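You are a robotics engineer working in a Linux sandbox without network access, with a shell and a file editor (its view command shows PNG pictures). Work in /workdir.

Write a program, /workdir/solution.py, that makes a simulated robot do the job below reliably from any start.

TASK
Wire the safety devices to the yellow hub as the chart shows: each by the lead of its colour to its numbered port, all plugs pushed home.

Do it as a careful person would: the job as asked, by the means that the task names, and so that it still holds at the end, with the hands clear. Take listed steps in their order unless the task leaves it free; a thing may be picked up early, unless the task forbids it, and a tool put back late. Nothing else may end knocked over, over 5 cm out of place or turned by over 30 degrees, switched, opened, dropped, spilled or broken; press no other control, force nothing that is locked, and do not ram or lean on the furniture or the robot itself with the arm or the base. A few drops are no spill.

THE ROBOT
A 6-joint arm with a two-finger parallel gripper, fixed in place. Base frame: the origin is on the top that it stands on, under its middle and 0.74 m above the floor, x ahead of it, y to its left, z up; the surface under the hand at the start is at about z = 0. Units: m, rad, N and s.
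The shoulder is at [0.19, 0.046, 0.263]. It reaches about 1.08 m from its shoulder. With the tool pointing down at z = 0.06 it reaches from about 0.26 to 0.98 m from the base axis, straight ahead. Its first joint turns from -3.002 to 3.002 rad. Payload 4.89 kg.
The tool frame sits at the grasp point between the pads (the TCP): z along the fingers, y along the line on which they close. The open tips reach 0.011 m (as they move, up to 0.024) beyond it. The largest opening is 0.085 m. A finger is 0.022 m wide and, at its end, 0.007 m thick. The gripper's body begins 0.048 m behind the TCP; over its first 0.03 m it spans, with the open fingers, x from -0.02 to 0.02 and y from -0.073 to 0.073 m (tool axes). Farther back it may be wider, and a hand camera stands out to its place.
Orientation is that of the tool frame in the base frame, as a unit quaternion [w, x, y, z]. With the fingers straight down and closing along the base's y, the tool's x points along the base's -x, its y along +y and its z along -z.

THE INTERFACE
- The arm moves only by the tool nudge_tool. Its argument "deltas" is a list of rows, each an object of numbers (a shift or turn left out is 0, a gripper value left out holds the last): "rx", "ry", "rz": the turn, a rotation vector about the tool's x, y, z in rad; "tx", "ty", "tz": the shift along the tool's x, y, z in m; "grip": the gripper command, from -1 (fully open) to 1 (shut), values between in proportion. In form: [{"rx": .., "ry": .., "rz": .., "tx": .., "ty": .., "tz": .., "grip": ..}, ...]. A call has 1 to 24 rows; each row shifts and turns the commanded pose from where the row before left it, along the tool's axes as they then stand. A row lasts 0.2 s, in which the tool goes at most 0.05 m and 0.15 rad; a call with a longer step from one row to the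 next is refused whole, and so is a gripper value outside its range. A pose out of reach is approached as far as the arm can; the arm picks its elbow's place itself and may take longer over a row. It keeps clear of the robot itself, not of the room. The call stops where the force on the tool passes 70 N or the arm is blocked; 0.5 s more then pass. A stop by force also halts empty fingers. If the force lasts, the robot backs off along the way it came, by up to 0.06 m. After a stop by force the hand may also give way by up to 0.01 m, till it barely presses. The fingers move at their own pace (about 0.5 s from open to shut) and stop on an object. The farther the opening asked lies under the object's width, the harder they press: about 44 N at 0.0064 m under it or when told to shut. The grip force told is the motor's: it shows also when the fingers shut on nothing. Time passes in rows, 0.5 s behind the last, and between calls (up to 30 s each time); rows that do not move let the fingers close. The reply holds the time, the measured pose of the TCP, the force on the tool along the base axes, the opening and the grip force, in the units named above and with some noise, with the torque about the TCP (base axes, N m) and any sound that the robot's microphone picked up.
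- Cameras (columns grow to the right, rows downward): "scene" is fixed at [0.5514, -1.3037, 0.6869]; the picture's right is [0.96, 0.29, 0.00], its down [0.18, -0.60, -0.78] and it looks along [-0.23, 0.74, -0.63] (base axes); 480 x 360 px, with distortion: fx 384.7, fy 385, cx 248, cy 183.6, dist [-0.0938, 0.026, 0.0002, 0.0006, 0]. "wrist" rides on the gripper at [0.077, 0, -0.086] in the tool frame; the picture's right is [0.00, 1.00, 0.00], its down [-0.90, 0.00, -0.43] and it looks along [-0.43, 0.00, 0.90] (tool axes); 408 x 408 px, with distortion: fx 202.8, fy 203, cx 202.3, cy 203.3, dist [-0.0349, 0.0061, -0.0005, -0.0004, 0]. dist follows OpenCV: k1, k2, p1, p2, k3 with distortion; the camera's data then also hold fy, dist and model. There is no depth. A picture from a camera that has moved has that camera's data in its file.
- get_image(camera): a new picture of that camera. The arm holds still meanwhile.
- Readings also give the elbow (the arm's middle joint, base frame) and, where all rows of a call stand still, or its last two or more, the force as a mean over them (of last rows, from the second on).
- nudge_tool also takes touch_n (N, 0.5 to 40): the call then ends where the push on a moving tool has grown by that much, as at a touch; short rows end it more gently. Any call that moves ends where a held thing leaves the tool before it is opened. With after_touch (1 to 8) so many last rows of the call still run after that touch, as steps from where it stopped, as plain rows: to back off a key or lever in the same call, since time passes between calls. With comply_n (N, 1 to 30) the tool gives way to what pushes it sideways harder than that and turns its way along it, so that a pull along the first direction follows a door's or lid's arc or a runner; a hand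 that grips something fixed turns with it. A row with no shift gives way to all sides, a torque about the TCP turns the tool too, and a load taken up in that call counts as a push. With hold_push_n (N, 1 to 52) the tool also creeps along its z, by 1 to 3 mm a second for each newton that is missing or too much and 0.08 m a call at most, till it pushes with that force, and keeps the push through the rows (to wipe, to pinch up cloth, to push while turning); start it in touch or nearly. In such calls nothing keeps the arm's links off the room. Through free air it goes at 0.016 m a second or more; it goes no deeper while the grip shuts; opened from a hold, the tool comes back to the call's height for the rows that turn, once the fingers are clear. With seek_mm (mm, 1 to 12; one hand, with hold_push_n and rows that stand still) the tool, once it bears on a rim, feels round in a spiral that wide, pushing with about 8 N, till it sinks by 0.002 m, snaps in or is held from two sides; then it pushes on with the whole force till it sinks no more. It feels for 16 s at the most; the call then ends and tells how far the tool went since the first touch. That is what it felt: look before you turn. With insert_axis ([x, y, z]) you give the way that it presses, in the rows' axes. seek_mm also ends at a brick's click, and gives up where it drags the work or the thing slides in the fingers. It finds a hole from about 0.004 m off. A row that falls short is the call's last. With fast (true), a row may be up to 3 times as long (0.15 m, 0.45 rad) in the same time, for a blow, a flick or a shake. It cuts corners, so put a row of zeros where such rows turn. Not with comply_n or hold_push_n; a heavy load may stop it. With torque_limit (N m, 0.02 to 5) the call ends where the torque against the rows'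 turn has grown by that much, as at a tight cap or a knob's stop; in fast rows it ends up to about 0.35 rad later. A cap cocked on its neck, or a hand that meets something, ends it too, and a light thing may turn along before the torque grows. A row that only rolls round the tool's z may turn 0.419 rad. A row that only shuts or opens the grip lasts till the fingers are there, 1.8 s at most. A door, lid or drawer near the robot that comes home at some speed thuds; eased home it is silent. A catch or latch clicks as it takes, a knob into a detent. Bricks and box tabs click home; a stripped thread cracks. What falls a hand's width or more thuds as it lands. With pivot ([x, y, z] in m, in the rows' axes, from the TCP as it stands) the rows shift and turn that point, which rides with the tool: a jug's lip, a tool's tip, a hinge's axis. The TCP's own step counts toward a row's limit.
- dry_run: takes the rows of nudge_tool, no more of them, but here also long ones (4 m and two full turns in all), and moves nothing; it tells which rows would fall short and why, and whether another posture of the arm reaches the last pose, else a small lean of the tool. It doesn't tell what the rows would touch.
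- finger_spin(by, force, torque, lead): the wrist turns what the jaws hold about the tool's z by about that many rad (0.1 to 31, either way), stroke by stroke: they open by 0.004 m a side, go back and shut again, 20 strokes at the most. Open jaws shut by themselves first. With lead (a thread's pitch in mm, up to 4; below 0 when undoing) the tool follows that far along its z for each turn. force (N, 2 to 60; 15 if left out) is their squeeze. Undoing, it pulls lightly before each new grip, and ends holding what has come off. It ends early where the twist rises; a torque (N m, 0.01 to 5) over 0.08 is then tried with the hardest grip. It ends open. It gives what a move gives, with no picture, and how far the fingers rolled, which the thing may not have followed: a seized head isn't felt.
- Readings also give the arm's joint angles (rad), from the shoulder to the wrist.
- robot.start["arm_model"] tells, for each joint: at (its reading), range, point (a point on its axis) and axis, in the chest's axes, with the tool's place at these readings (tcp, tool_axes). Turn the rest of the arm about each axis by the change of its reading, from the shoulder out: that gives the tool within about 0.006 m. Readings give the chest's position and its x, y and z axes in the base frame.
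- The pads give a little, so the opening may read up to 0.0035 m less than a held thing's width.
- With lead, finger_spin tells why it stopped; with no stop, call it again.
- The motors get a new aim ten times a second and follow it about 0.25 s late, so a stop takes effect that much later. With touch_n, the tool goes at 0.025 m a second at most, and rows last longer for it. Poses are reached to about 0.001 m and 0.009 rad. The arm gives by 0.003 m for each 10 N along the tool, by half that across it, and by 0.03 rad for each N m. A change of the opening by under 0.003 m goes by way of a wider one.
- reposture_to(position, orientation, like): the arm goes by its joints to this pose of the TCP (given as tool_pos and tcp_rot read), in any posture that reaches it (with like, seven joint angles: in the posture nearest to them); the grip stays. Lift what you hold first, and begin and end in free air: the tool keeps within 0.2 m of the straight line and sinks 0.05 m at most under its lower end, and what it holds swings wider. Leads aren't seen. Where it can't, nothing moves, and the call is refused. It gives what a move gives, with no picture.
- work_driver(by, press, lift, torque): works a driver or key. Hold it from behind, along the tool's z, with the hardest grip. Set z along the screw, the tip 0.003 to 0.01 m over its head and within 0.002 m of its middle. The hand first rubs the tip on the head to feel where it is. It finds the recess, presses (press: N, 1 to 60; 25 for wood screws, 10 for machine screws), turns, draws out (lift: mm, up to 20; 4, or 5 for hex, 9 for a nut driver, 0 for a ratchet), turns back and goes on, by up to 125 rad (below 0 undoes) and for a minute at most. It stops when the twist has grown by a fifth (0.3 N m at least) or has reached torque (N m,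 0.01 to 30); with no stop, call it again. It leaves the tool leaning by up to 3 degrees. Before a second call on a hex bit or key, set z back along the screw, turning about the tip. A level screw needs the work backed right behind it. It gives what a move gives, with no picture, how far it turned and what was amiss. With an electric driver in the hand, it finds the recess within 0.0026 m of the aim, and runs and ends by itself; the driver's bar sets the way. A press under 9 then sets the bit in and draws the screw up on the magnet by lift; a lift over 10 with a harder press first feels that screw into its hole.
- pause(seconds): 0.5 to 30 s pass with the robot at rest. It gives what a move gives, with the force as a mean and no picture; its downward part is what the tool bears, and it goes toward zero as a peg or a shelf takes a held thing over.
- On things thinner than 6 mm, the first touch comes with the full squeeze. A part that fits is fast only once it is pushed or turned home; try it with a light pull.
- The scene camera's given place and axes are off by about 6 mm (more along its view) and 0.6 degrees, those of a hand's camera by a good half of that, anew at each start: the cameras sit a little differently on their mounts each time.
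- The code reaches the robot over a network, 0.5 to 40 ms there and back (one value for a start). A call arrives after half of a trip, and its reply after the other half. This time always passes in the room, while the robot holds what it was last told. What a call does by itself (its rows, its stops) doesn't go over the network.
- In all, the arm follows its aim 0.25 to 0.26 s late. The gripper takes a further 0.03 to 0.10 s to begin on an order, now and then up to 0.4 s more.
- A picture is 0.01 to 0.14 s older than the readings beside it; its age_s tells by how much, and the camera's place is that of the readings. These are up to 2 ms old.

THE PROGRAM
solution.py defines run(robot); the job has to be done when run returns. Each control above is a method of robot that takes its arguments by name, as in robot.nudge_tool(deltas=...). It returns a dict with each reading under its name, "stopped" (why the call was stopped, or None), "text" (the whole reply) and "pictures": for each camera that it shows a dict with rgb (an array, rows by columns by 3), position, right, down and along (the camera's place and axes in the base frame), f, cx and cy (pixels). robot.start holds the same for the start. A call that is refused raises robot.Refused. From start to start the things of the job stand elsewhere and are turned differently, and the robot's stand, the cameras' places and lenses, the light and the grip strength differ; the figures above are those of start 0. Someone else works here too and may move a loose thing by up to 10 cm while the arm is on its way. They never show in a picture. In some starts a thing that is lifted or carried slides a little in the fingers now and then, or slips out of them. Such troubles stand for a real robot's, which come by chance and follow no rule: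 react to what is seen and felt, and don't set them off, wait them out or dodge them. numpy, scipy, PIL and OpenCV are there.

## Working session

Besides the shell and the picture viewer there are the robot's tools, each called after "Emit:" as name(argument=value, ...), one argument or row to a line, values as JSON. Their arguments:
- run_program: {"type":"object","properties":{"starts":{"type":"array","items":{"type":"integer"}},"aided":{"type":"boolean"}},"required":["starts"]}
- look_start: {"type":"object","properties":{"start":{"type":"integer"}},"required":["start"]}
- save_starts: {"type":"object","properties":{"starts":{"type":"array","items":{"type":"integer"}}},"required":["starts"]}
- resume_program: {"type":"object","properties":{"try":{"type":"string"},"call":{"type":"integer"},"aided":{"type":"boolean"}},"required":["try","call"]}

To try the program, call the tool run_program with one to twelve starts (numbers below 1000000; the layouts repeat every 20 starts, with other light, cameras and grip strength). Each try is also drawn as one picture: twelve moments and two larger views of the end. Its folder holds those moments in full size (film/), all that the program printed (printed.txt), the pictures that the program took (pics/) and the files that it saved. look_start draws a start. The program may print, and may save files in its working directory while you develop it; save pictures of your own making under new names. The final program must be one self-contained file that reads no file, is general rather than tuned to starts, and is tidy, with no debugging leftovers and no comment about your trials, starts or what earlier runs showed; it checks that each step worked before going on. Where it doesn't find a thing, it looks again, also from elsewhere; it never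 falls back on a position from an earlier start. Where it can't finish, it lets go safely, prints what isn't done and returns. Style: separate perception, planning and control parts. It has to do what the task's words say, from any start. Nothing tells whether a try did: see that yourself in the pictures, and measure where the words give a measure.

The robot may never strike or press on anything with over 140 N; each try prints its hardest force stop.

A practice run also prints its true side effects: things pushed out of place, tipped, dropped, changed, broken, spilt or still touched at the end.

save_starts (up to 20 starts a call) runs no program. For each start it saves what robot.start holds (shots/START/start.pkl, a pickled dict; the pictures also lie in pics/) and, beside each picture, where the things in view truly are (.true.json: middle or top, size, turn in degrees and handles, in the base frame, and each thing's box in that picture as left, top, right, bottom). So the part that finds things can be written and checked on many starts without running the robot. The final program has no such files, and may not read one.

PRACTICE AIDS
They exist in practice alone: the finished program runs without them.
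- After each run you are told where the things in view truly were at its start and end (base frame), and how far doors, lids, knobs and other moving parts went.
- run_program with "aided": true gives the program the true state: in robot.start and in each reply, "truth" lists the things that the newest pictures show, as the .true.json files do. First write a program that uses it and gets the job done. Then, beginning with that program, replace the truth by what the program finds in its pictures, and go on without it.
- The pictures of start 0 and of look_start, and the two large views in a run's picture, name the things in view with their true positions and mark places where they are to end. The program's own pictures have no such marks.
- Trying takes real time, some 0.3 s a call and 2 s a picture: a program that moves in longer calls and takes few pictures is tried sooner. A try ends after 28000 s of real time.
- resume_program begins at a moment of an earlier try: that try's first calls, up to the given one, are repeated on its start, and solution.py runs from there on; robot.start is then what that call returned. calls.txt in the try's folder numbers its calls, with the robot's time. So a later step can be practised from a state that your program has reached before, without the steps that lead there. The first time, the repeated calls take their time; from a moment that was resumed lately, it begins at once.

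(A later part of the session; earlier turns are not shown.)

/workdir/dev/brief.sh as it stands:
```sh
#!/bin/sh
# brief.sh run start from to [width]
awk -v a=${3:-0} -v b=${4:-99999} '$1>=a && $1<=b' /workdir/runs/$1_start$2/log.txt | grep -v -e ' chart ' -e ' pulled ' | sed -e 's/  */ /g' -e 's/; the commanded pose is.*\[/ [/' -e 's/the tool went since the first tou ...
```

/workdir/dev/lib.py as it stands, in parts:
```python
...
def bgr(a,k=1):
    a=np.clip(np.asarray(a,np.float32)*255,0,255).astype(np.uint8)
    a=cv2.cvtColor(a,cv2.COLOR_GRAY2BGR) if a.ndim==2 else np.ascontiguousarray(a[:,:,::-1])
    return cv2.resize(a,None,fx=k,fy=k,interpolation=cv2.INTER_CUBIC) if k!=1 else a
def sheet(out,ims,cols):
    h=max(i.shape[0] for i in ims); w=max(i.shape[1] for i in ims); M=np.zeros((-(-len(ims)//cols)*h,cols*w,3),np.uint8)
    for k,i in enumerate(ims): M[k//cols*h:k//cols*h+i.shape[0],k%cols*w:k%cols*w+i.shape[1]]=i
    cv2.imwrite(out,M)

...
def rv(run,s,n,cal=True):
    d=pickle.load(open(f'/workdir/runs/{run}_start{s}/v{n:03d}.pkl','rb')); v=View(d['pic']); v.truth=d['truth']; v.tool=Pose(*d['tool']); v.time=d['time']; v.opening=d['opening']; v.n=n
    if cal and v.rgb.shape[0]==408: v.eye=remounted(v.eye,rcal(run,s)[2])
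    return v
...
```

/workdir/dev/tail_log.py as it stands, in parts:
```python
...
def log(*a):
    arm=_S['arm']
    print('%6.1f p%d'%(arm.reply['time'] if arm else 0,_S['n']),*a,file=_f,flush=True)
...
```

```bash
cd /workdir && for s in 8 17; do echo "--- $s"; ls runs/013_start$s | grep -v -e pk; sh dev/brief.sh 013 $s 0 9999 120 | tail -7; done; echo; sh dev/brief.sh 013 1 225 420 140; sh dev/brief.sh 013 1 505 640 160
```

```text
--- 8
log.txt
pics
printed.txt
solution.py
1912.7 p365 == white [10]
1917.4 p367 see white | 31 -147 24 y87 s28 q0.81 
1925.5 p369 see white | 33 -150 24 y101 s21 q0.46 
1925.5 p369 SETBACK the plug is not where it seemed to be
1926.9 p369 == white [10]
1931.4 p371 see white | -117 108 48 y-58 s0 q0.66 (e -4.0 3.7 -7.7 s90) 
1935.4 p373 see white | -82 -116 19 y-90 s7 q0.70 
--- 17
log.txt
pics
printed.txt
solution.py
1888.7 p385 see white | -200 280 17 y122 s30 q0.79 
1894.7 p387 see white | -206 273 9 y92 s7 q0.55 
1894.7 p387 SETBACK the plug is not where it seemed to be
1896.1 p387 == white [10]
1901.5 p389 see white truth [(array([-0.07 , -0.029, 0.044]), 18), (array([-0.112, 0.1 , 0.056]), 2)] 
1905.5 p391 see white | -99 -92 57 y-84 s19 q0.73 
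1919.1 p393 see white | -101 64 54 y116 s-27 q0.68 

 228.7 p41 * heard: pop [-0.8, 0.7, 0.2]
 242.2 p42 pushed OK [ 0.2 -0.1 -12.2] [ 0.5 0.1 -1.2] 0 0.0141 
 243.9 p42 * [-1.7, 9.4, 30.2]
 243.9 p42 firm -12.2 True
 249.6 p42 * row 7: the force on the tool changed by as much as was asked; the com [0.0, -0.2, -0.7]
 249.6 p42 caught 1 [ 0. -0.2 -0.7] [-0.1, -0.02, -0.05]
 255.3 p42 * row 2: the force on the tool changed by as much as was asked; the com [-0.9, 2.2, 1.0]
 255.3 p42 caught 2 [-0.9 2.2 1. ] [0.01, 0.02, -0.05]
 267.3 p42 == white []
 270.7 p44 see white | -61 -255 6 y3 s0 q0.88 (e -4.3 16.2 -0.7 s0) | -57 -272 7 y9 s0 q0.87 (e -0.6 -0.5 -0.7 s0) 
 276.9 p46 see white | -60 -255 8 y3 s-0 q0.82 (e -4.3 16.0 0.5 s0) 
 279.1 p47 hov white | -60 -255 7 y3 s0 q0.82 (e -3.7 16.1 -0.7 s0) last 0.85
 281.8 p47 * row 3: the force on the tool changed by as much as was asked; the com [-0.4, 1.0, 0.6]
 281.8 p47 touched [0.0002 0.0001 0.0116] [-0.4 1. 0.6]
 282.7 p47 grasp 1.9 s85 r-0 m5.0 w29 off [ 0.4 -0.3 13. ] [ 0. 0.2 -0.4]
 282.7 p47 SETBACK the fingers did not get around the plug
 284.5 p47 == white []
 288.7 p49 see white | -60 -255 6 y3 s-0 q0.88 (e -4.2 15.9 -0.7 s0) | -56 -272 6 y10 s0 q0.88 (e -0.2 -0.5 -0.7 s0) 
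 294.7 p51 see white | -57 -271 7 y9 s0 q0.81 (e -0.4 0.2 -0.7 s0) 
 296.7 p52 hov white | -56 -271 7 y9 s-0 q0.82 (e -0.3 0.1 -0.7 s0) last 0.83
 299.4 p52 * row 2: the force on the tool changed by as much as was asked; the com [-0.2, -0.6, 1.1]
 299.4 p52 touched [0.0005 0.0018 0.0134] [-0.2 -0.6 1.1]
 300.4 p52 grasp 2.3 s85 r-0 m5.0 w29 off [ 0.6 1.6 14.4] [-0.4 0. 0.3]
 300.4 p52 SETBACK the fingers did not get around the plug
 302.1 p52 == white []
 304.9 p54 see white | -60 -255 7 y3 s0 q0.88 (e -4.0 15.8 -0.7 s0) | -57 -269 7 y18 s0 q0.79 (e -0.9 3.1 -0.7 s0) 
 317.2 p56 see white | -60 -255 7 y3 s-0 q0.83 (e -3.9 15.9 -0.7 s0) 
 322.6 p57 hov white | -60 -255 7 y3 s-0 q0.83 (e -3.9 15.9 -0.7 s0) last 0.84
 325.3 p57 * row 3: the force on the tool changed by as much as was asked; the com [0.0, 0.5, 0.7]
 325.3 p57 touched [0.0001 0.0006 0.0133] [0. 0.5 0.7]
 326.2 p57 grasp 2.8 s85 r-0 m5.0 w29 off [-0.1 0.4 14.5] [-0.2 0.1 1.2]
 326.2 p57 SETBACK the fingers did not get around the plug
 328.0 p57 == white []
 330.9 p59 see white | -61 -255 7 y3 s-0 q0.87 (e -4.3 15.7 -0.7 s0) | -56 -272 6 y11 s-0 q0.87 (e -0.3 -0.6 -0.7 s0) 
 342.7 p61 see white | -56 -271 6 y9 s0 q0.82 (e -0.3 0.3 -0.7 s0) 
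 347.7 p62 hov white | -56 -271 7 y9 s-0 q0.83 (e -0.2 0.3 -0.7 s0) last 0.84
 350.4 p62 * row 3: the force on the tool changed by as much as was asked; the com [-0.1, -0.4, 1.4]
 350.4 p62 touched [-0.0015 0.0005 0.0132] [-0.1 -0.4 1.4]
 351.3 p62 grasp 3.0 s85 r-0 m5.0 w29 off [-1.4 0.4 14.6] [0.1 0.3 0. ]
 351.3 p62 SETBACK the fingers did not get around the plug
 353.1 p62 == white []
 355.8 p64 see white | -60 -255 7 y3 s-0 q0.88 (e -4.1 16.0 -0.7 s0) | -57 -272 6 y10 s-0 q0.87 (e -0.5 -0.5 -0.7 s0) 
 368.1 p66 see white | -59 -255 6 y3 s-0 q0.78 (e -2.8 16.0 -0.7 s0) 
 373.6 p67 hov white | -58 -255 7 y3 s0 q0.76 (e -2.2 16.1 -0.7 s0) last 0.74
 376.3 p67 * row 2: the force on the tool changed by as much as was asked; the com [-0.9, 0.3, 0.3]
 376.3 p67 touched [0.0005 0.0006 0.0136] [-0.9 0.3 0.3]
 377.2 p67 grasp 3.6 s65 r-0 m4.0 w29 off [ 0.7 0.7 14.3] [-0.3 -0.2 -0.1]
 377.2 p67 SETBACK the fingers did not get around the plug
 379.0 p67 == white []
 382.1 p69 see white | -61 -255 7 y3 s0 q0.88 (e -5.4 15.7 -0.7 s0) | -56 -272 7 y11 s0 q0.88 (e -1.3 -0.6 -0.7 s0) 
 394.0 p71 see white | -60 -255 6 y3 s-0 q0.83 (e -4.4 16.2 -0.7 s0) 
 399.5 p72 hov white | -60 -255 7 y3 s0 q0.83 (e -4.4 16.2 -0.7 s0) last 0.87
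 402.7 p72 grasp 1.8 s95 r-0 m5.0 w29 off [-0.4 -2.1 -0.1] [-0.4 -0.5 0.5]
 408.7 p72 put down [-0.0619 -0.3104 0.0099]
 411.4 p72 == red []
 415.3 p74 see red | -93 -414 7 y-65 s0 q0.89 (e -0.5 1.2 -0.7 s0) 
 506.3 p87 * [-1.0, 1.3, 23.5]
 506.3 p87 firm -17.5 True
 514.5 p87 * heard: pop [-0.3, -0.4, -0.1]
 527.9 p88 pushed NO [ 0.6 -0.6 -8.6] 0.0145 [' [-0.0002, 0.0014, -0.0112]']
 529.6 p88 * [-1.7, 4.3, 26.2]
 529.6 p88 firm -9.9 False
 532.4 p88 * row 2: the force on the tool changed by as much as was asked; the com [-0.9, -0.4, 3.1]
 533.3 p88 * [-0.6, -1.5, 6.1]
 550.1 p88 * [-2.2, -1.7, 7.1]
 550.1 p88 anew -0.1
 567.0 p89 pushed NO [ 1. -1.7 -7.9] 0.0143 [' [0.0011, -0.0017, -0.0026]']
 568.7 p89 * [-2.3, 5.2, 26.6]
 568.7 p89 firm -8.7 False
 571.5 p89 * row 2: the force on the tool changed by as much as was asked; the com [0.2, -1.3, 3.9]
 572.4 p89 * [0.0, 1.3, 6.1]
 589.1 p89 * [-4.3, 3.4, 8.4]
 589.1 p89 anew -0.2
 605.6 p90 pushed NO [ 0.6 0.1 -7.9] 0.0142 [' [0.0008, 0.0004, -0.0013]']
 607.3 p90 * [-1.2, 5.5, 27.5]
 607.3 p90 firm -8.8 False
 610.1 p90 * row 2: the force on the tool changed by as much as was asked; the com [0.7, -0.4, 1.6]
 628.4 p90 anew -0.4
 629.9 p90 SETBACK the plug did not go in
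 638.3 p90 put down [-0.0593 0.2584 0.0345]
```

```bash
cd /workdir && for s in 1 7 8 9 11 12 15 16 17 19; do echo -n "$s: "; awk '/ == /{h=$4 $5 $6} /pushed NO/{print int($1), $2, h, $0}' runs/013_start$s/log.txt | sed -e 's/  */ /g' -e 's/\[ /[/g' | awk '{printf "%s %s %s z%s; ", $1,$2,$3,$10}'; echo; done; cat dev/show2.py; python3 dev/show2.py 013 4 0.8 1:88,90 7:81,83 9:27,29 16:100,102
```

```text
1: 527 p88 purple[] z-8.6]; 567 p89 purple[] z-7.9]; 605 p90 purple[] z-7.9]; 711 p101 purple[] z-3.8]; 728 p102 purple[] z-7.3]; 768 p103 purple[] z-9.3]; 849 p113 purple[] z-3.; 876 p115 purple[] z-4.4]; 891 p117 purple[] z-4.1]; 946 p127 purple[] z-6.7]; 
7: 398 p73 white[2] z-5.2]; 447 p75 white[2] z-9.1]; 495 p77 white[2] z-9.3]; 586 p88 white[2] z-7.3]; 620 p89 white[2] z-6.6]; 658 p90 white[2] z-8.3]; 842 p122 red[] z-7.9]; 878 p123 red[] z-11.7]; 1299 p204 orange[9] z-4.7]; 1449 p234 white[2] z-13.5]; 
8: 89 p19 blue[] z-9.1]; 892 p149 orange[9] z-13.6]; 
9: 127 p29 blue[] z-8.2]; 167 p30 blue[] z-10.6]; 201 p31 blue[] z-8.9]; 418 p69 orange[] z-8.6]; 
11: 414 p67 red[] z-8.4]; 
12: 614 p99 purple[11] z-9.7]; 703 p113 orange[9] z-11.1]; 
15: 411 p65 red[] z-7.5]; 
16: 545 p83 purple[] z-7.9]; 583 p84 purple[] z-7.5]; 622 p85 purple[] z-8.4]; 724 p96 purple[] z-8.; 762 p97 purple[] z-8.2]; 800 p98 purple[] z-8.8]; 912 p109 purple[] z-7.6]; 
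17: 248 p42 green[3] z-10.9]; 457 p81 white[2] z-0.5]; 475 p82 white[2] z-8.1]; 1016 p193 purple[11] z-9.9]; 
19: 89 p19 blue[] z-10.3]; 413 p65 red[] z-8.4]; 452 p66 red[] z-11.1]; 486 p67 red[] z-8.7]; 666 p91 purple[] z-8.1]; 
import sys; sys.path.insert(0,'/workdir/dev')
from lib import *
# show2.py run cols k  s:n,n,n s:n,n
run=sys.argv[1]; cols=int(sys.argv[2]); k=float(sys.argv[3]); ims=[]
for a in sys.argv[4:]:
    s,ns=a.split(':')
    for n in ns.split(','):
        v=rv(run,int(s),int(n)); im=bgr(v.rgb,k); cv2.putText(im,'s%s p%s %.0fs'%(s,n,v.time),(4,im.shape[0]-8),0,0.5,(0,255,255),1); ims.append(im)
sheet('/workdir/tmp/show.png',ims,cols)
```

```bash
cd /workdir && cat > dev/crop.py <<'EOF'
import sys; sys.path.insert(0,'/workdir/dev')
from lib import *
# crop.py run cols k x0,y0,x1,y1 s:n,n ...
run=sys.argv[1]; cols=int(sys.argv[2]); k=float(sys.argv[3]); x0,y0,x1,y1=map(int,sys.argv[4].split(',')); ims=[]
for a in sys.argv[5:]:
    s,ns=a.split(':')
    for n in ns.split(','):
        v=rv(run,int(s),int(n)); im=bgr(v.rgb[y0:y1,x0:x1],k); cv2.putText(im,'s%s p%s %.0fs'%(s,n,v.time),(4,12),0,0.45,(0,255,255),1); ims.append(im)
sheet('/workdir/tmp/show.png',ims,cols)
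EOF
python3 dev/crop.py 013 4 1.1 60,40,344,310 1:88,89 7:88,122 9:29,69 11:67 15:65 16:83,97 19:65,19
```

```text
(no output)
```

View /workdir/tmp/show.png

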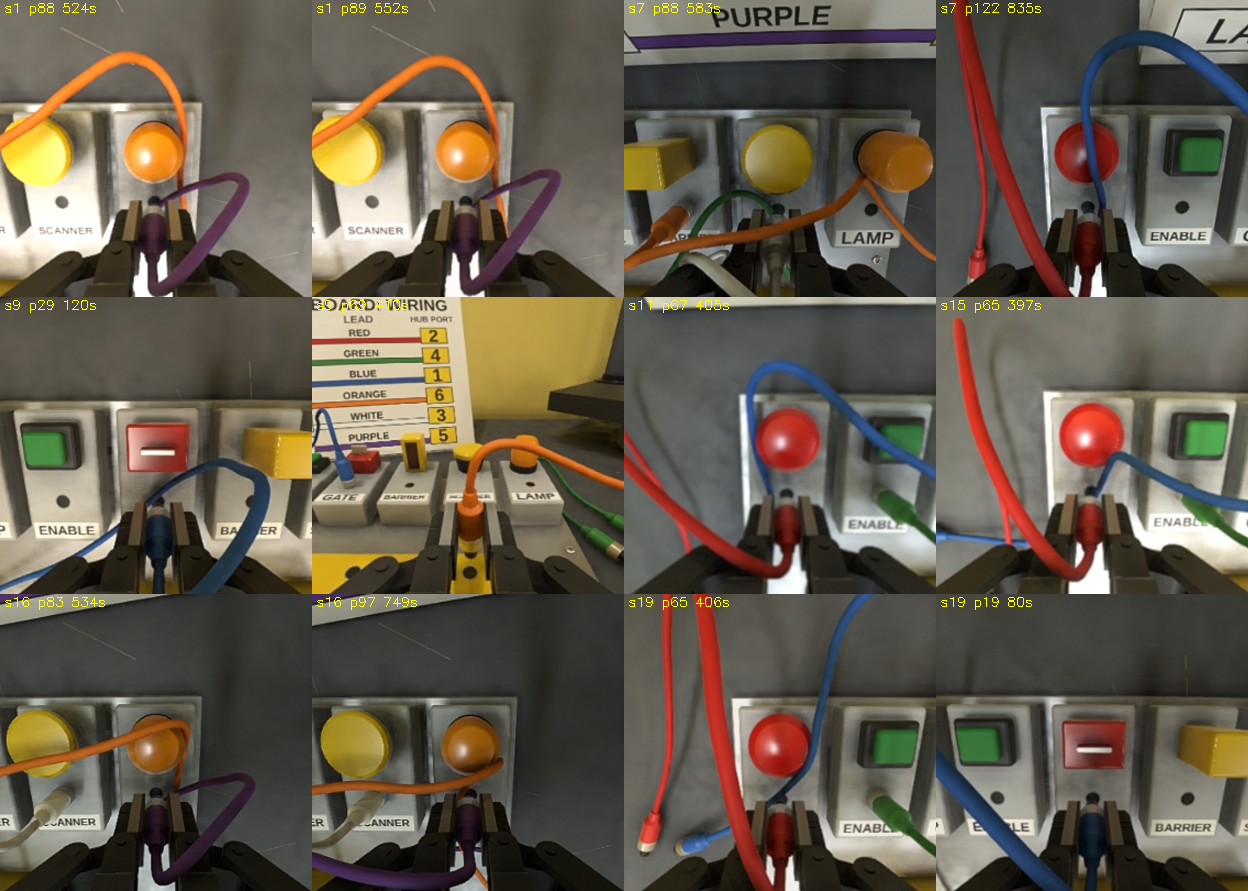

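```bash
cd /workdir && cat > dev/story.sh <<'EOF'
#!/bin/sh
# story.sh run start [from to]: steps and setbacks in one line
awk -v a=${3:-0} -v b=${4:-99999} '$1>=a && $1<=b' /workdir/runs/$1_start$2/log.txt | grep -e ' == ' -e SETBACK -e NOTF -e 'lay out' -e caught -e ' home ' -e 'put down' -e snagged -e 'pushed NO' -e ' rake' -e ' sweep' -e 'seat .*True 0.[0-4]' -e 'seat .*False' | awk '{t=int($1) $2; $1="";$2=""; print t $0}' | sed -e 's/  */ /g' -e 's/SETBACK //' -e 's/the //g' -e 's/pushed NO.*/NO/' -e 's/put down.*/put/' -e 's/\(caught .\).*/\1/' -e 's/NOTFOUND.*/NOTFOUND/' -e 's/fingers did not get around plug/blocked/' -e 's/plug is not where it seemed to be/notthere/' -e 's/plug is no longer where it was seen/moved/' -e 's/arm was stopped in row .*/70N/' -e 's/== //' -e 's/plug slipped out.*/slip/' -e 's/plug has turned.*/turned/' -e 's/plug did not go in/notin/' | cut -c1-44 | awk '{k=$2 $3; if ($3 ~ /^\[/) { if (k==last) next; last=k }; print}' | tr '\n' ';'; echo
EOF
sh dev/story.sh 013 8; sh dev/story.sh 013 17
```

```text
29p11 blue [];89p19 NO;98p19 orange [];123p24 put;196p32 green [];228p39 green [3];293p47 white [];328p54 white [2];358p61 slip;424p72 red [];486p80 purple [];554p88 red [6];589p95 purple [11];623p104 blue [8];655p111 orange [9];667p117 NOTFOUND;675p120 lay out again;689p120 snagged;693p120 caught 1;695p120 caught 1;699p120 caught 2;704p120 caught 2;738p127 NOTFOUND;756p130 home 2 5.0 -3.8;763p133 lay out again;778p133 snagged;780p133 caught 1;782p133 caught 1;786p133 caught 2;816p137 seat white 10 True 0.45 -2.0;854p142 put;892p149 NO;911p152 home 2 4.0 -4.1;918p155 white [2];956p156 white [10];1006p169 grip failed 0.0172;1039p174 slip;1124p191 grip failed 0.0005;1128p191 caught 1;1136p191 caught 2;1141p191 caught 2;1148p191 caught 2;1154p191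 caught 2;1159p191 caught 2;1215p203 notthere;1280p219 notthere;1336p231 notthere;1358p234 home 3 2.0 -0.6;1430p253 notthere;1431p253 SETBACK3 arm fell short of its goal;1493p269 notthere;1561p285 notthere;1633p301 notthere;1686p313 notthere;1759p329 notthere;1835p348 notthere;1908p365 grip failed 0.0;1925p369 notthere;
29p11 blue [];93p19 orange [];160p27 green [];192p34 green [3];248p42 NO;257p42 white [];271p47 blocked;308p54 white [2];336p61 blocked;372p70 turned;381p70 put;434p80 caught 1;437p80 caught 1;440p80 caught 1;443p80 caught 1;457p81 NO;475p82 NO;491p85 seat white 2 True 0.33 3.5;491p85 red [];559p93 purple [];624p101 white [10];683p117 notthere;730p127 notthere;772p137 notthere;825p153 notthere;875p163 notthere;935p179 notthere;936p179 red [6];977p186 purple [11];1016p193 NO;1027p193 blue [8];1060p200 orange [9];1111p210 home 3 2.5 -0.7;1118p213 white [10];1189p230 grip failed 0.0001;1238p242 notthere;1277p252 notthere;1349p269 grip failed 0.0086;1439p285 notthere;1474p295 notthere;1520p308 notthere;1600p325 slip;1684p341 notthere;1731p351 notthere;1778p361 notthere;1824p371 notthere;1842p374 home 3 2.0 -0.6;1894p387 notthere;
```

```bash
cd /workdir && sh dev/brief.sh 013 8 325 425 130; sh dev/brief.sh 013 8 655 668 130; sh dev/brief.sh 013 17 392 480 110;  python3 dev/show2.py 013 4 0.8 8:61,66,71,113,117,169 17:73,76,80,81,83,103
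```

```text
 325.1 p54 * [-1.5, 2.5, 27.4]
 325.1 p54 firm -13.4 True
 328.2 p54 == white [2]
 333.6 p56 see white | -11 -208 18 y-65 s27 q0.89 (e -0.8 0.6 0.7 s26) 
 340.1 p58 see white | -11 -209 19 y-66 s30 q0.92 (e -0.6 0.6 1.2 s26) 
 341.6 p59 hov white | -11 -209 19 y-66 s29 q0.90 (e -0.8 0.5 1.3 s26) last 0.86
 344.6 p59 * row 4: the force on the tool changed by as much as was asked; the com [-0.1, 0.7, 0.3]
 344.6 p59 touched [-0.0004 0.0006 0.0056] [-0.1 0.7 0.3]
 345.5 p59 grasp 0.4 s75 r0 m8.0 w29 off [-0.2 0.1 6.7] [0.6 0.2 0.6]
 358.2 p61 * row 3: the held thing left the tool [0.8, -0.9, 0.7]
 358.2 p61 SETBACK the plug slipped out of the fingers
 365.3 p64 seat blue 8 True 0.94 1.0
 365.3 p64 seat orange 9 True 0.91 0.0
 365.3 p64 seat green 7 True 0.89 0.5
 365.3 p64 seat white 2 True 0.75 -1.5
 365.3 p64 seat green 3 True 0.87 0.0
 365.3 p64 == white [2]
 369.3 p66 see white | -6 82 68 y69 s52 q0.82 (e -1.1 -0.1 1.6 s54) 
 375.8 p68 see white | -5 82 67 y71 s53 q0.80 (e -0.5 -0.1 -0.1 s54) 
 378.0 p69 hov white | -6 81 67 y71 s53 q0.75 (e -0.9 -0.4 0.7 s54) last 0.65
 381.4 p69 grasp 0.6 s45 r-0 m11.0 w29 off [-0.6 -0.2 -0.3] [ 0.7 0.4 -0.3]
 394.0 p71 pushed OK [ 1.7 -0. -11.9] [-0.3 -0.1 -1.9] 1 0.0148 
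 395.8 p71 * [-4.0, 4.9, 27.9]
 395.8 p71 firm -12.1 True
 400.3 p71 * [0.0, 1.7, 6.4]
 402.2 p71 * heard: pop [-0.1, 0.1, -1.3]
 415.1 p72 pushed OK [ -0. -0.2 -10.9] [ 0.8 0.3 -1.8] 0 0.0145 
 416.8 p72 * [-0.8, 5.3, 25.8]
 416.8 p72 firm -11.9 True
 424.9 p72 == red []
 655.2 p111 == orange [9]
 660.5 p113 see orange truth [(array([-0.24 , 0.276, 0.009]), 89), (array([-0.111, 0.034, 0.056]), 2)] 
 664.0 p115 see orange | -76 176 42 y108 s43 q0.62 
 667.9 p117 see orange | -237 272 7 y142 s0 q0.91 (e -0.5 -0.8 -1.7 s1) 
 667.9 p117 NOTFOUND no loose plug was seen that can be gripped
 395.8 p75 see white | 86 9 6 y-33 s0 q0.90 (e -0.3 -0.6 -1.8 s0) 
 401.4 p77 see white | 87 10 7 y-32 s-0 q0.83 (e 0.0 0.5 -0.8 s0) 
 403.1 p78 hov white | 87 9 6 y-32 s-0 q0.78 (e 0.1 -1.6 -1.8 s1) last 0.70
 406.4 p78 * row 5: the force on the tool changed by as much as was asked; the com [0.5, -1.2, 0.7]
 406.4 p78 touched [ 0.0007 -0.0021 -0.0005] [ 0.5 -1.2 0.7]
 407.4 p78 grasp 0.5 s85 r-0 m5.0 w29 off [ 0.4 -0.9 0.7] [ 0.6 0.2 -0.4]
 421.4 p80 pushed OK [ -0.5 -0.3 -14. ] [ 1.2 -0.2 -0.2] 1 0.0138 
 423.1 p80 * [-0.9, 0.3, 28.7]
 423.1 p80 firm -14.3 True
 432.2 p80 * heard: pop [0.5, -1.2, -0.8]
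 434.4 p80 * row 4: the force on the tool changed by as much as was asked; the com [2.3, -1.6, -2.4]
 434.4 p80 caught 1 [ 2.3 -1.6 -2.4] [0.1, 0.09, 0.07]
 437.4 p80 * row 3: the force on the tool changed by as much as was asked; the com [1.1, -0.9, -1.8]
 437.4 p80 caught 1 [ 1.1 -0.9 -1.8] [-0.01, 0.06, 0.05]
 440.4 p80 * row 3: the force on the tool changed by as much as was asked; the com [1.7, -0.8, -1.3]
 440.4 p80 caught 1 [ 1.7 -0.8 -1.3] [0.04, 0.04, -0.02]
 443.5 p80 * row 3: the force on the tool changed by as much as was asked; the com [2.5, -1.2, -0.9]
 443.5 p80 caught 1 [ 2.5 -1.2 -0.9] [0.04, 0.01, 0.0]
 447.6 p80 * [22.3, 1.7, -10.0]
 448.9 p80 * [15.6, 1.2, -1.8]
 457.3 p81 * [2.4, 3.6, 7.5]
 457.3 p81 pushed NO [ 8. -7.4 -0.5] [-1.7 0.1 -0.4] 7 0.0145 [' [0.0095, -0.0001, 0.0008]']
 464.6 p82 * heard: pop [-0.1, 0.4, -0.6]
 475.5 p82 pushed NO [ 0.6 0.2 -8.1] [-2. 0.6 -0.8] 8 0.0145 [' [0.001, 0.0015, -0.0039]']
 477.2 p82 * [-5.3, 3.1, 26.4]
 477.2 p82 firm -12.4 True
```

View /workdir/tmp/show.png

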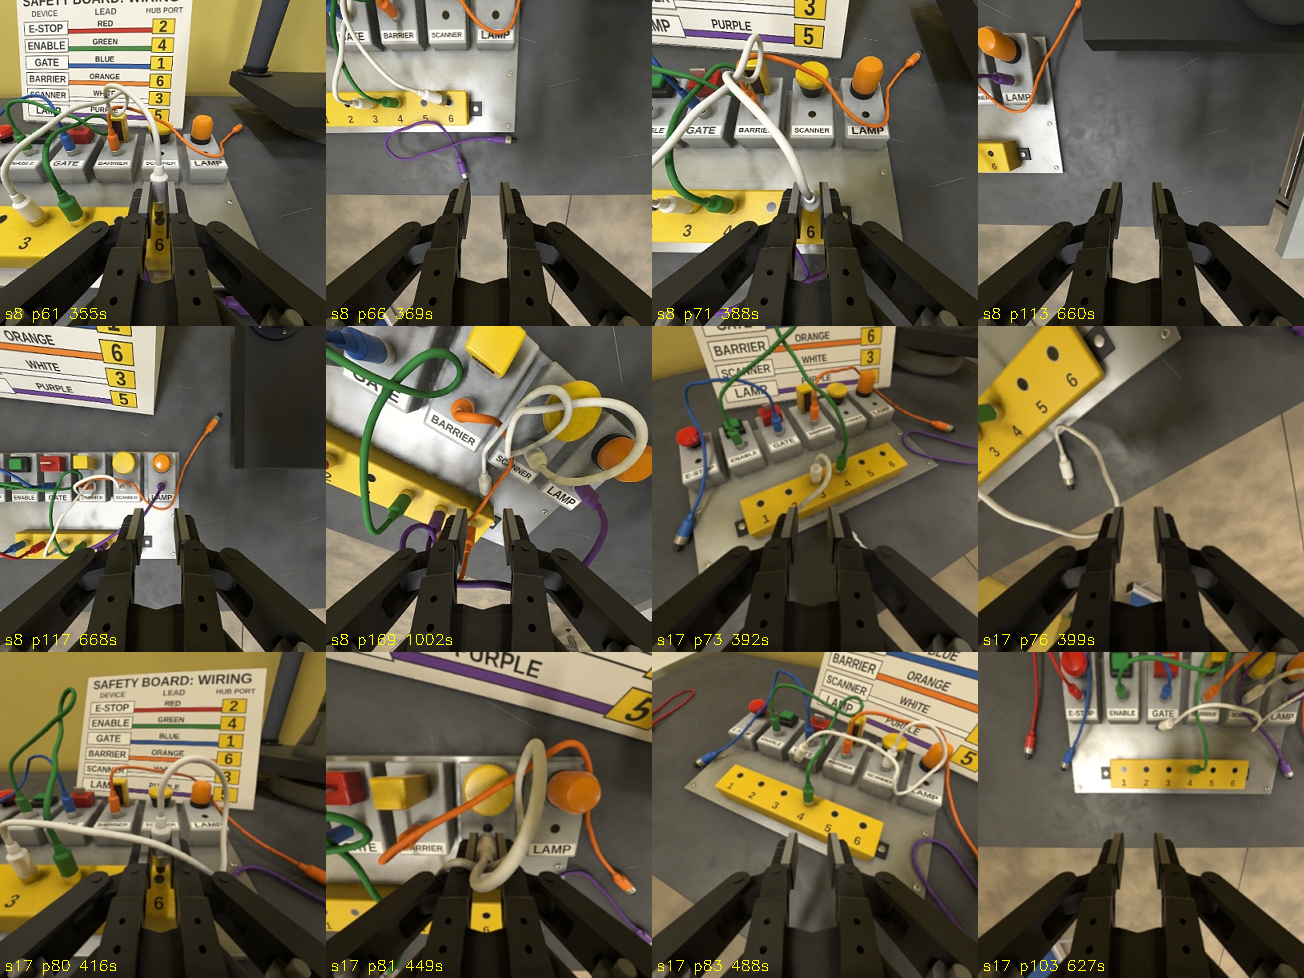

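```bash
cd /workdir && cat > dev/t_picks.py <<'EOF'
import sys,re,glob
run=sys.argv[1]
for f in sorted(glob.glob(f'/workdir/runs/{run}_start*/log.txt'),key=lambda f:int(re.findall(r'start(\d+)',f)[0])):
    out=[]; seen=set(); cur=None
    for l in open(f):
        if ' == ' in l:
            k=l.split('== ')[1].strip(); cur=None
            if k not in seen and '[]' not in k: seen.add(k); cur=[k[0]+k.split()[1].strip('[]'),'','']; out.append(cur)
        elif cur:
            m=re.search(r' hov .*?\| (-?\d+) (-?\d+) (-?\d+) y(-?\d+) s(-?\d+)',l)
            if m and not cur[1]: cur[1]='%d,%d%s y%s'%(int(m[1])/10,int(m[2])/10,',%d'%(int(m[3])/10) if int(m[3])>10 else '',m[4])
            m=re.search(r' grasp ([\d.]+)',l)
            if m and float(m[1])>0.9: cur[2]+=' c'+m[1]
            if 'SETBACK' in l or 'NOTF' in l: cur[2]+='!'+l.split()[-1][:4] if 'around' not in l else '!blk'
            if 'put down' in l: cur[2]+=' put'
    print(re.findall(r'start(\d+)',f)[0],' | '.join('%s %s%s'%tuple(c) for c in out))
EOF
python3 dev/t_picks.py 013; grep -h -B3 'stopped in row.*force on' runs/013_start{11,12,15,19}/log.txt | grep -v hov | cut -c1-120 | sed 's/  */ /g' | head -24
```

```text
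1 g3 7,18 y35 | r6 -1,-14,2 y-44!blk | p11 0,18,1 y-105!blk | b8 5,-27 y-61!one | o9 0,19,2 y45 | w2  | w10 -5,-12,3 y-63
3 g3 7,23 y47 | w2 -2,-24,1 y-71 | r6 -2,-25 y-5 | p11 0,21,1 y61 | b8 -19,-21 y-80 put | o9 7,7,1 y16
7 w2 -5,-20,2 y-74!in put | r6 -4,-27 y-13 | b8 -2,-20,1 y-44 | o9 0,31 y63 | g3 5,16,1 y25 | p11 -4,-8,2 y13!seen
8 g3 0,19,1 y60 | w2 -1,-20,1 y-66!fing | r6 -8,-29,1 y-58 | p11 -8,15,6 y-18 | b8 1,-21,1 y-18 | o9 !grip | w10 -4,9,2 y32!0.01
9 g3 -3,24,1 y92 | w2 1,-21,1 y-53 | r6 -5,-26 y-17 | p11 -2,24,1 y33 | b8 -7,-21 y17 c2.9 | o9 -10,30 y103 c1.6 put
11 g3 9,16,1 y35 | w2 1,-28,1 y-69 | r6 0,-25,1 y-8 | p11 -3,29 y47 | b8 0,-20,1 y-29 | o9 -1,23 y18
12 g3 7,18 y28 | w2 12,-17,1 y-24 | r6 -3,-26,1 y-15!blk | p11 3,21,1 y13 | b8 -5,-27,1 y-40 | o9 2,21,1 y22
13 g3 0,24,1 y68 | w2 6,-20 y-33 | r6 -2,-27 y-14 | p11 -4,18,1 y91 | b8 4,-1,2 y14 | o9 0,24 y25
15 g3 8,17 y29 | w2 1,-24 y-61 | r6 -5,-24,1 y-10 | p11 -1,29 y18!one | b8 -4,-29 y-55 | o9 2,22,1 y23
16 g3 8,15 y16 | w2 -3,-21,1 y-70 c1.3!blk | r6 -4,-27 y-16 | p11 -5,26 y65!blk | b8 -1,-20,1 y-40 | o9 6,29 y24
17 g3 6,19 y37 | w2 -5,-20,2 y-70 c1.1!blk | w10 !be | r6 -4,-27 y-20 | p11 0,22,1 y48 | b8 -2,-20,1 y-39 | o9 -2,28 y44
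19 g3 6,20 y40 | w2 7,-16 y-25 | r6 -1,-21,1 y-77 | p11 -1,33 y60 c1.1 | b8 -6,-24,1 y-48 | o9 1,13,2 y10 c2.6 put
 287.7 p51 pushed OK [ -0.2 0.2 -14.2] [ 0.8 -0.2 -0. ] 1 0.0145 
 289.4 p51 * [-1.9, 0.3, 26.4]
 289.4 p51 firm -14.5 True
 292.4 p51 * stopped in row 4: the force on the tool passed its limit at 70 N (the readings a [0.0, 0.6, -0.6]
 292.4 p51 SETBACK the arm was stopped in row 4: the force on the tool passed its limit at 70 N (the readings are from a
--
 414.0 p67 pushed NO [-0.9 1.8 -8.4] [-0.9 -0.3 -1.3] 0 0.0144 ['the tool went since the first touch: [-0.0016, 0.0001,
 415.7 p67 * [-7.9, 5.6, 27.9]
 415.7 p67 firm -9.1 False
 418.7 p67 * stopped in row 2: the force on the tool changed by as much as was asked; the com [-0.5, 1.2, 4.6]
--
 464.2 p70 see purple | -29 358 6 y30 s0 q0.82 | -9 331 6 y35 s0 q0.81 
 469.2 p72 see purple | -9 332 6 y35 s0 q0.80 
 474.4 p73 * stopped in row 5: the force on the tool changed by as much as was asked; the com [-0.2, -0.1, 0.3]
--
 292.2 p51 pushed OK [ -0.6 -0.4 -14.3] [2. 0.3 0.2] 1 0.0145 
 293.9 p51 * [-2.1, 2.8, 29.0]
 293.9 p51 firm -14.5 True
 296.8 p51 * stopped in row 4: the force on the tool passed its limit at 70 N (the readings a [1.2, 0.8, -0.5]
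 296.8 p51 SETBACK the arm was stopped in row 4: the force on the tool passed its limit at 70 N (the readings are from a
--
 371.0 p61 see red | 39 -431 6 y5 s0 q0.86 (e -1.6 -0.3 -1.0 s0) | 42 -473 6 y6 s-0 q0.86 (e -0.9 -0.2 -1.0 s0) 
 377.0 p63 see red | 40 -431 6 y6 s-0 q0.86 (e -0.6 -0.0 -1.0 s0) 
 382.1 p64 * stopped in row 5: the force on the tool changed by as much as was asked; the com [-0.1, 0.7, 1.6]
```

```bash
cd /workdir && for a in "11 292" "12 296" "12 579" "15 187" "15 588" "19 194" "1 1158"; do set -- $a; echo "-- $1"; sh dev/brief.sh 013 $1 $(($2-45)) $(($2+1)) 100 | grep -e ' == ' -e grasp -e firm -e 'limit at 70' | grep -v SETB | tail -4 | cut -c1-60 | tr '\n' ';'; echo; done; awk '$2>=284 && $2<=296 || $3>=284 && $3<=296' runs/013_start11/calls.txt | cut -c1-260 | head; head -3 runs/013_start11/calls.txt | cut -c1-200
```

```text
-- 11
 261.0 p44 == white []; 274.0 p49 grasp 0.4 s85 r-0 m5.0 w29 off [-0.1 0.4 0.6] [-1; 289.4 p51 firm -14.5 True; 292.4 p51 * row 4: the force on the tool passed its limit a;
-- 12
 258.0 p42 == white []; 275.7 p49 grasp 0.4 s85 r-0 m5.0 w29 off [-0.2 0.5 0.5] [-0; 293.9 p51 firm -14.5 True; 296.8 p51 * row 4: the force on the tool passed its limit a;
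-- 12
 534.3 p85 == red [6]; 549.3 p90 grasp 1.7 s85 r-7 m5.0 w29 off [-0.1 0.5 3.3] [-0; 576.5 p92 firm -15.6 True; 579.3 p92 * row 3: the force on the tool passed its limit a;
-- 15
 156.2 p27 == green []; 168.9 p32 grasp 0.5 s85 r-0 m5.0 w29 off [ 0.1 0.2 -0.1] [ ; 184.5 p34 firm -14.6 True; 187.0 p34 * row 3: the force on the tool passed its limit a;
-- 15
 556.9 p81 == purple [11]; 570.0 p86 grasp 0.6 s85 r-0 m5.0 w29 off [ 1.2 -0.6 0. ] [ ; 586.1 p88 firm -14.3 True; 588.5 p88 * row 4: the force on the tool passed its limit a;
-- 19
 162.8 p27 == green []; 175.6 p32 grasp 0.4 s85 r0 m5.0 w29 off [0.3 0. 1. ] [0.2 0; 192.5 p34 firm -14.3 True; 194.9 p34 * row 3: the force on the tool passed its limit a;
-- 1
1117.1 p164 == red [6];1138.2 p169 grasp 1.2 s85 r7 m4.0 w29 off [1. 0.6 3.5] [-0.3;1155.8 p171 firm -18.2 True;1158.5 p171 * row 2: the force on the tool passed its limit ;
163 287.7 s nudge_tool
164 289.4 s nudge_tool
165 291.2 s nudge_tool
166 292.4 s nudge_tool
167 294.3 s nudge_tool
1 1.3 s nudge_tool
2 1.3 s get_image
3 4.0 s nudge_tool
```

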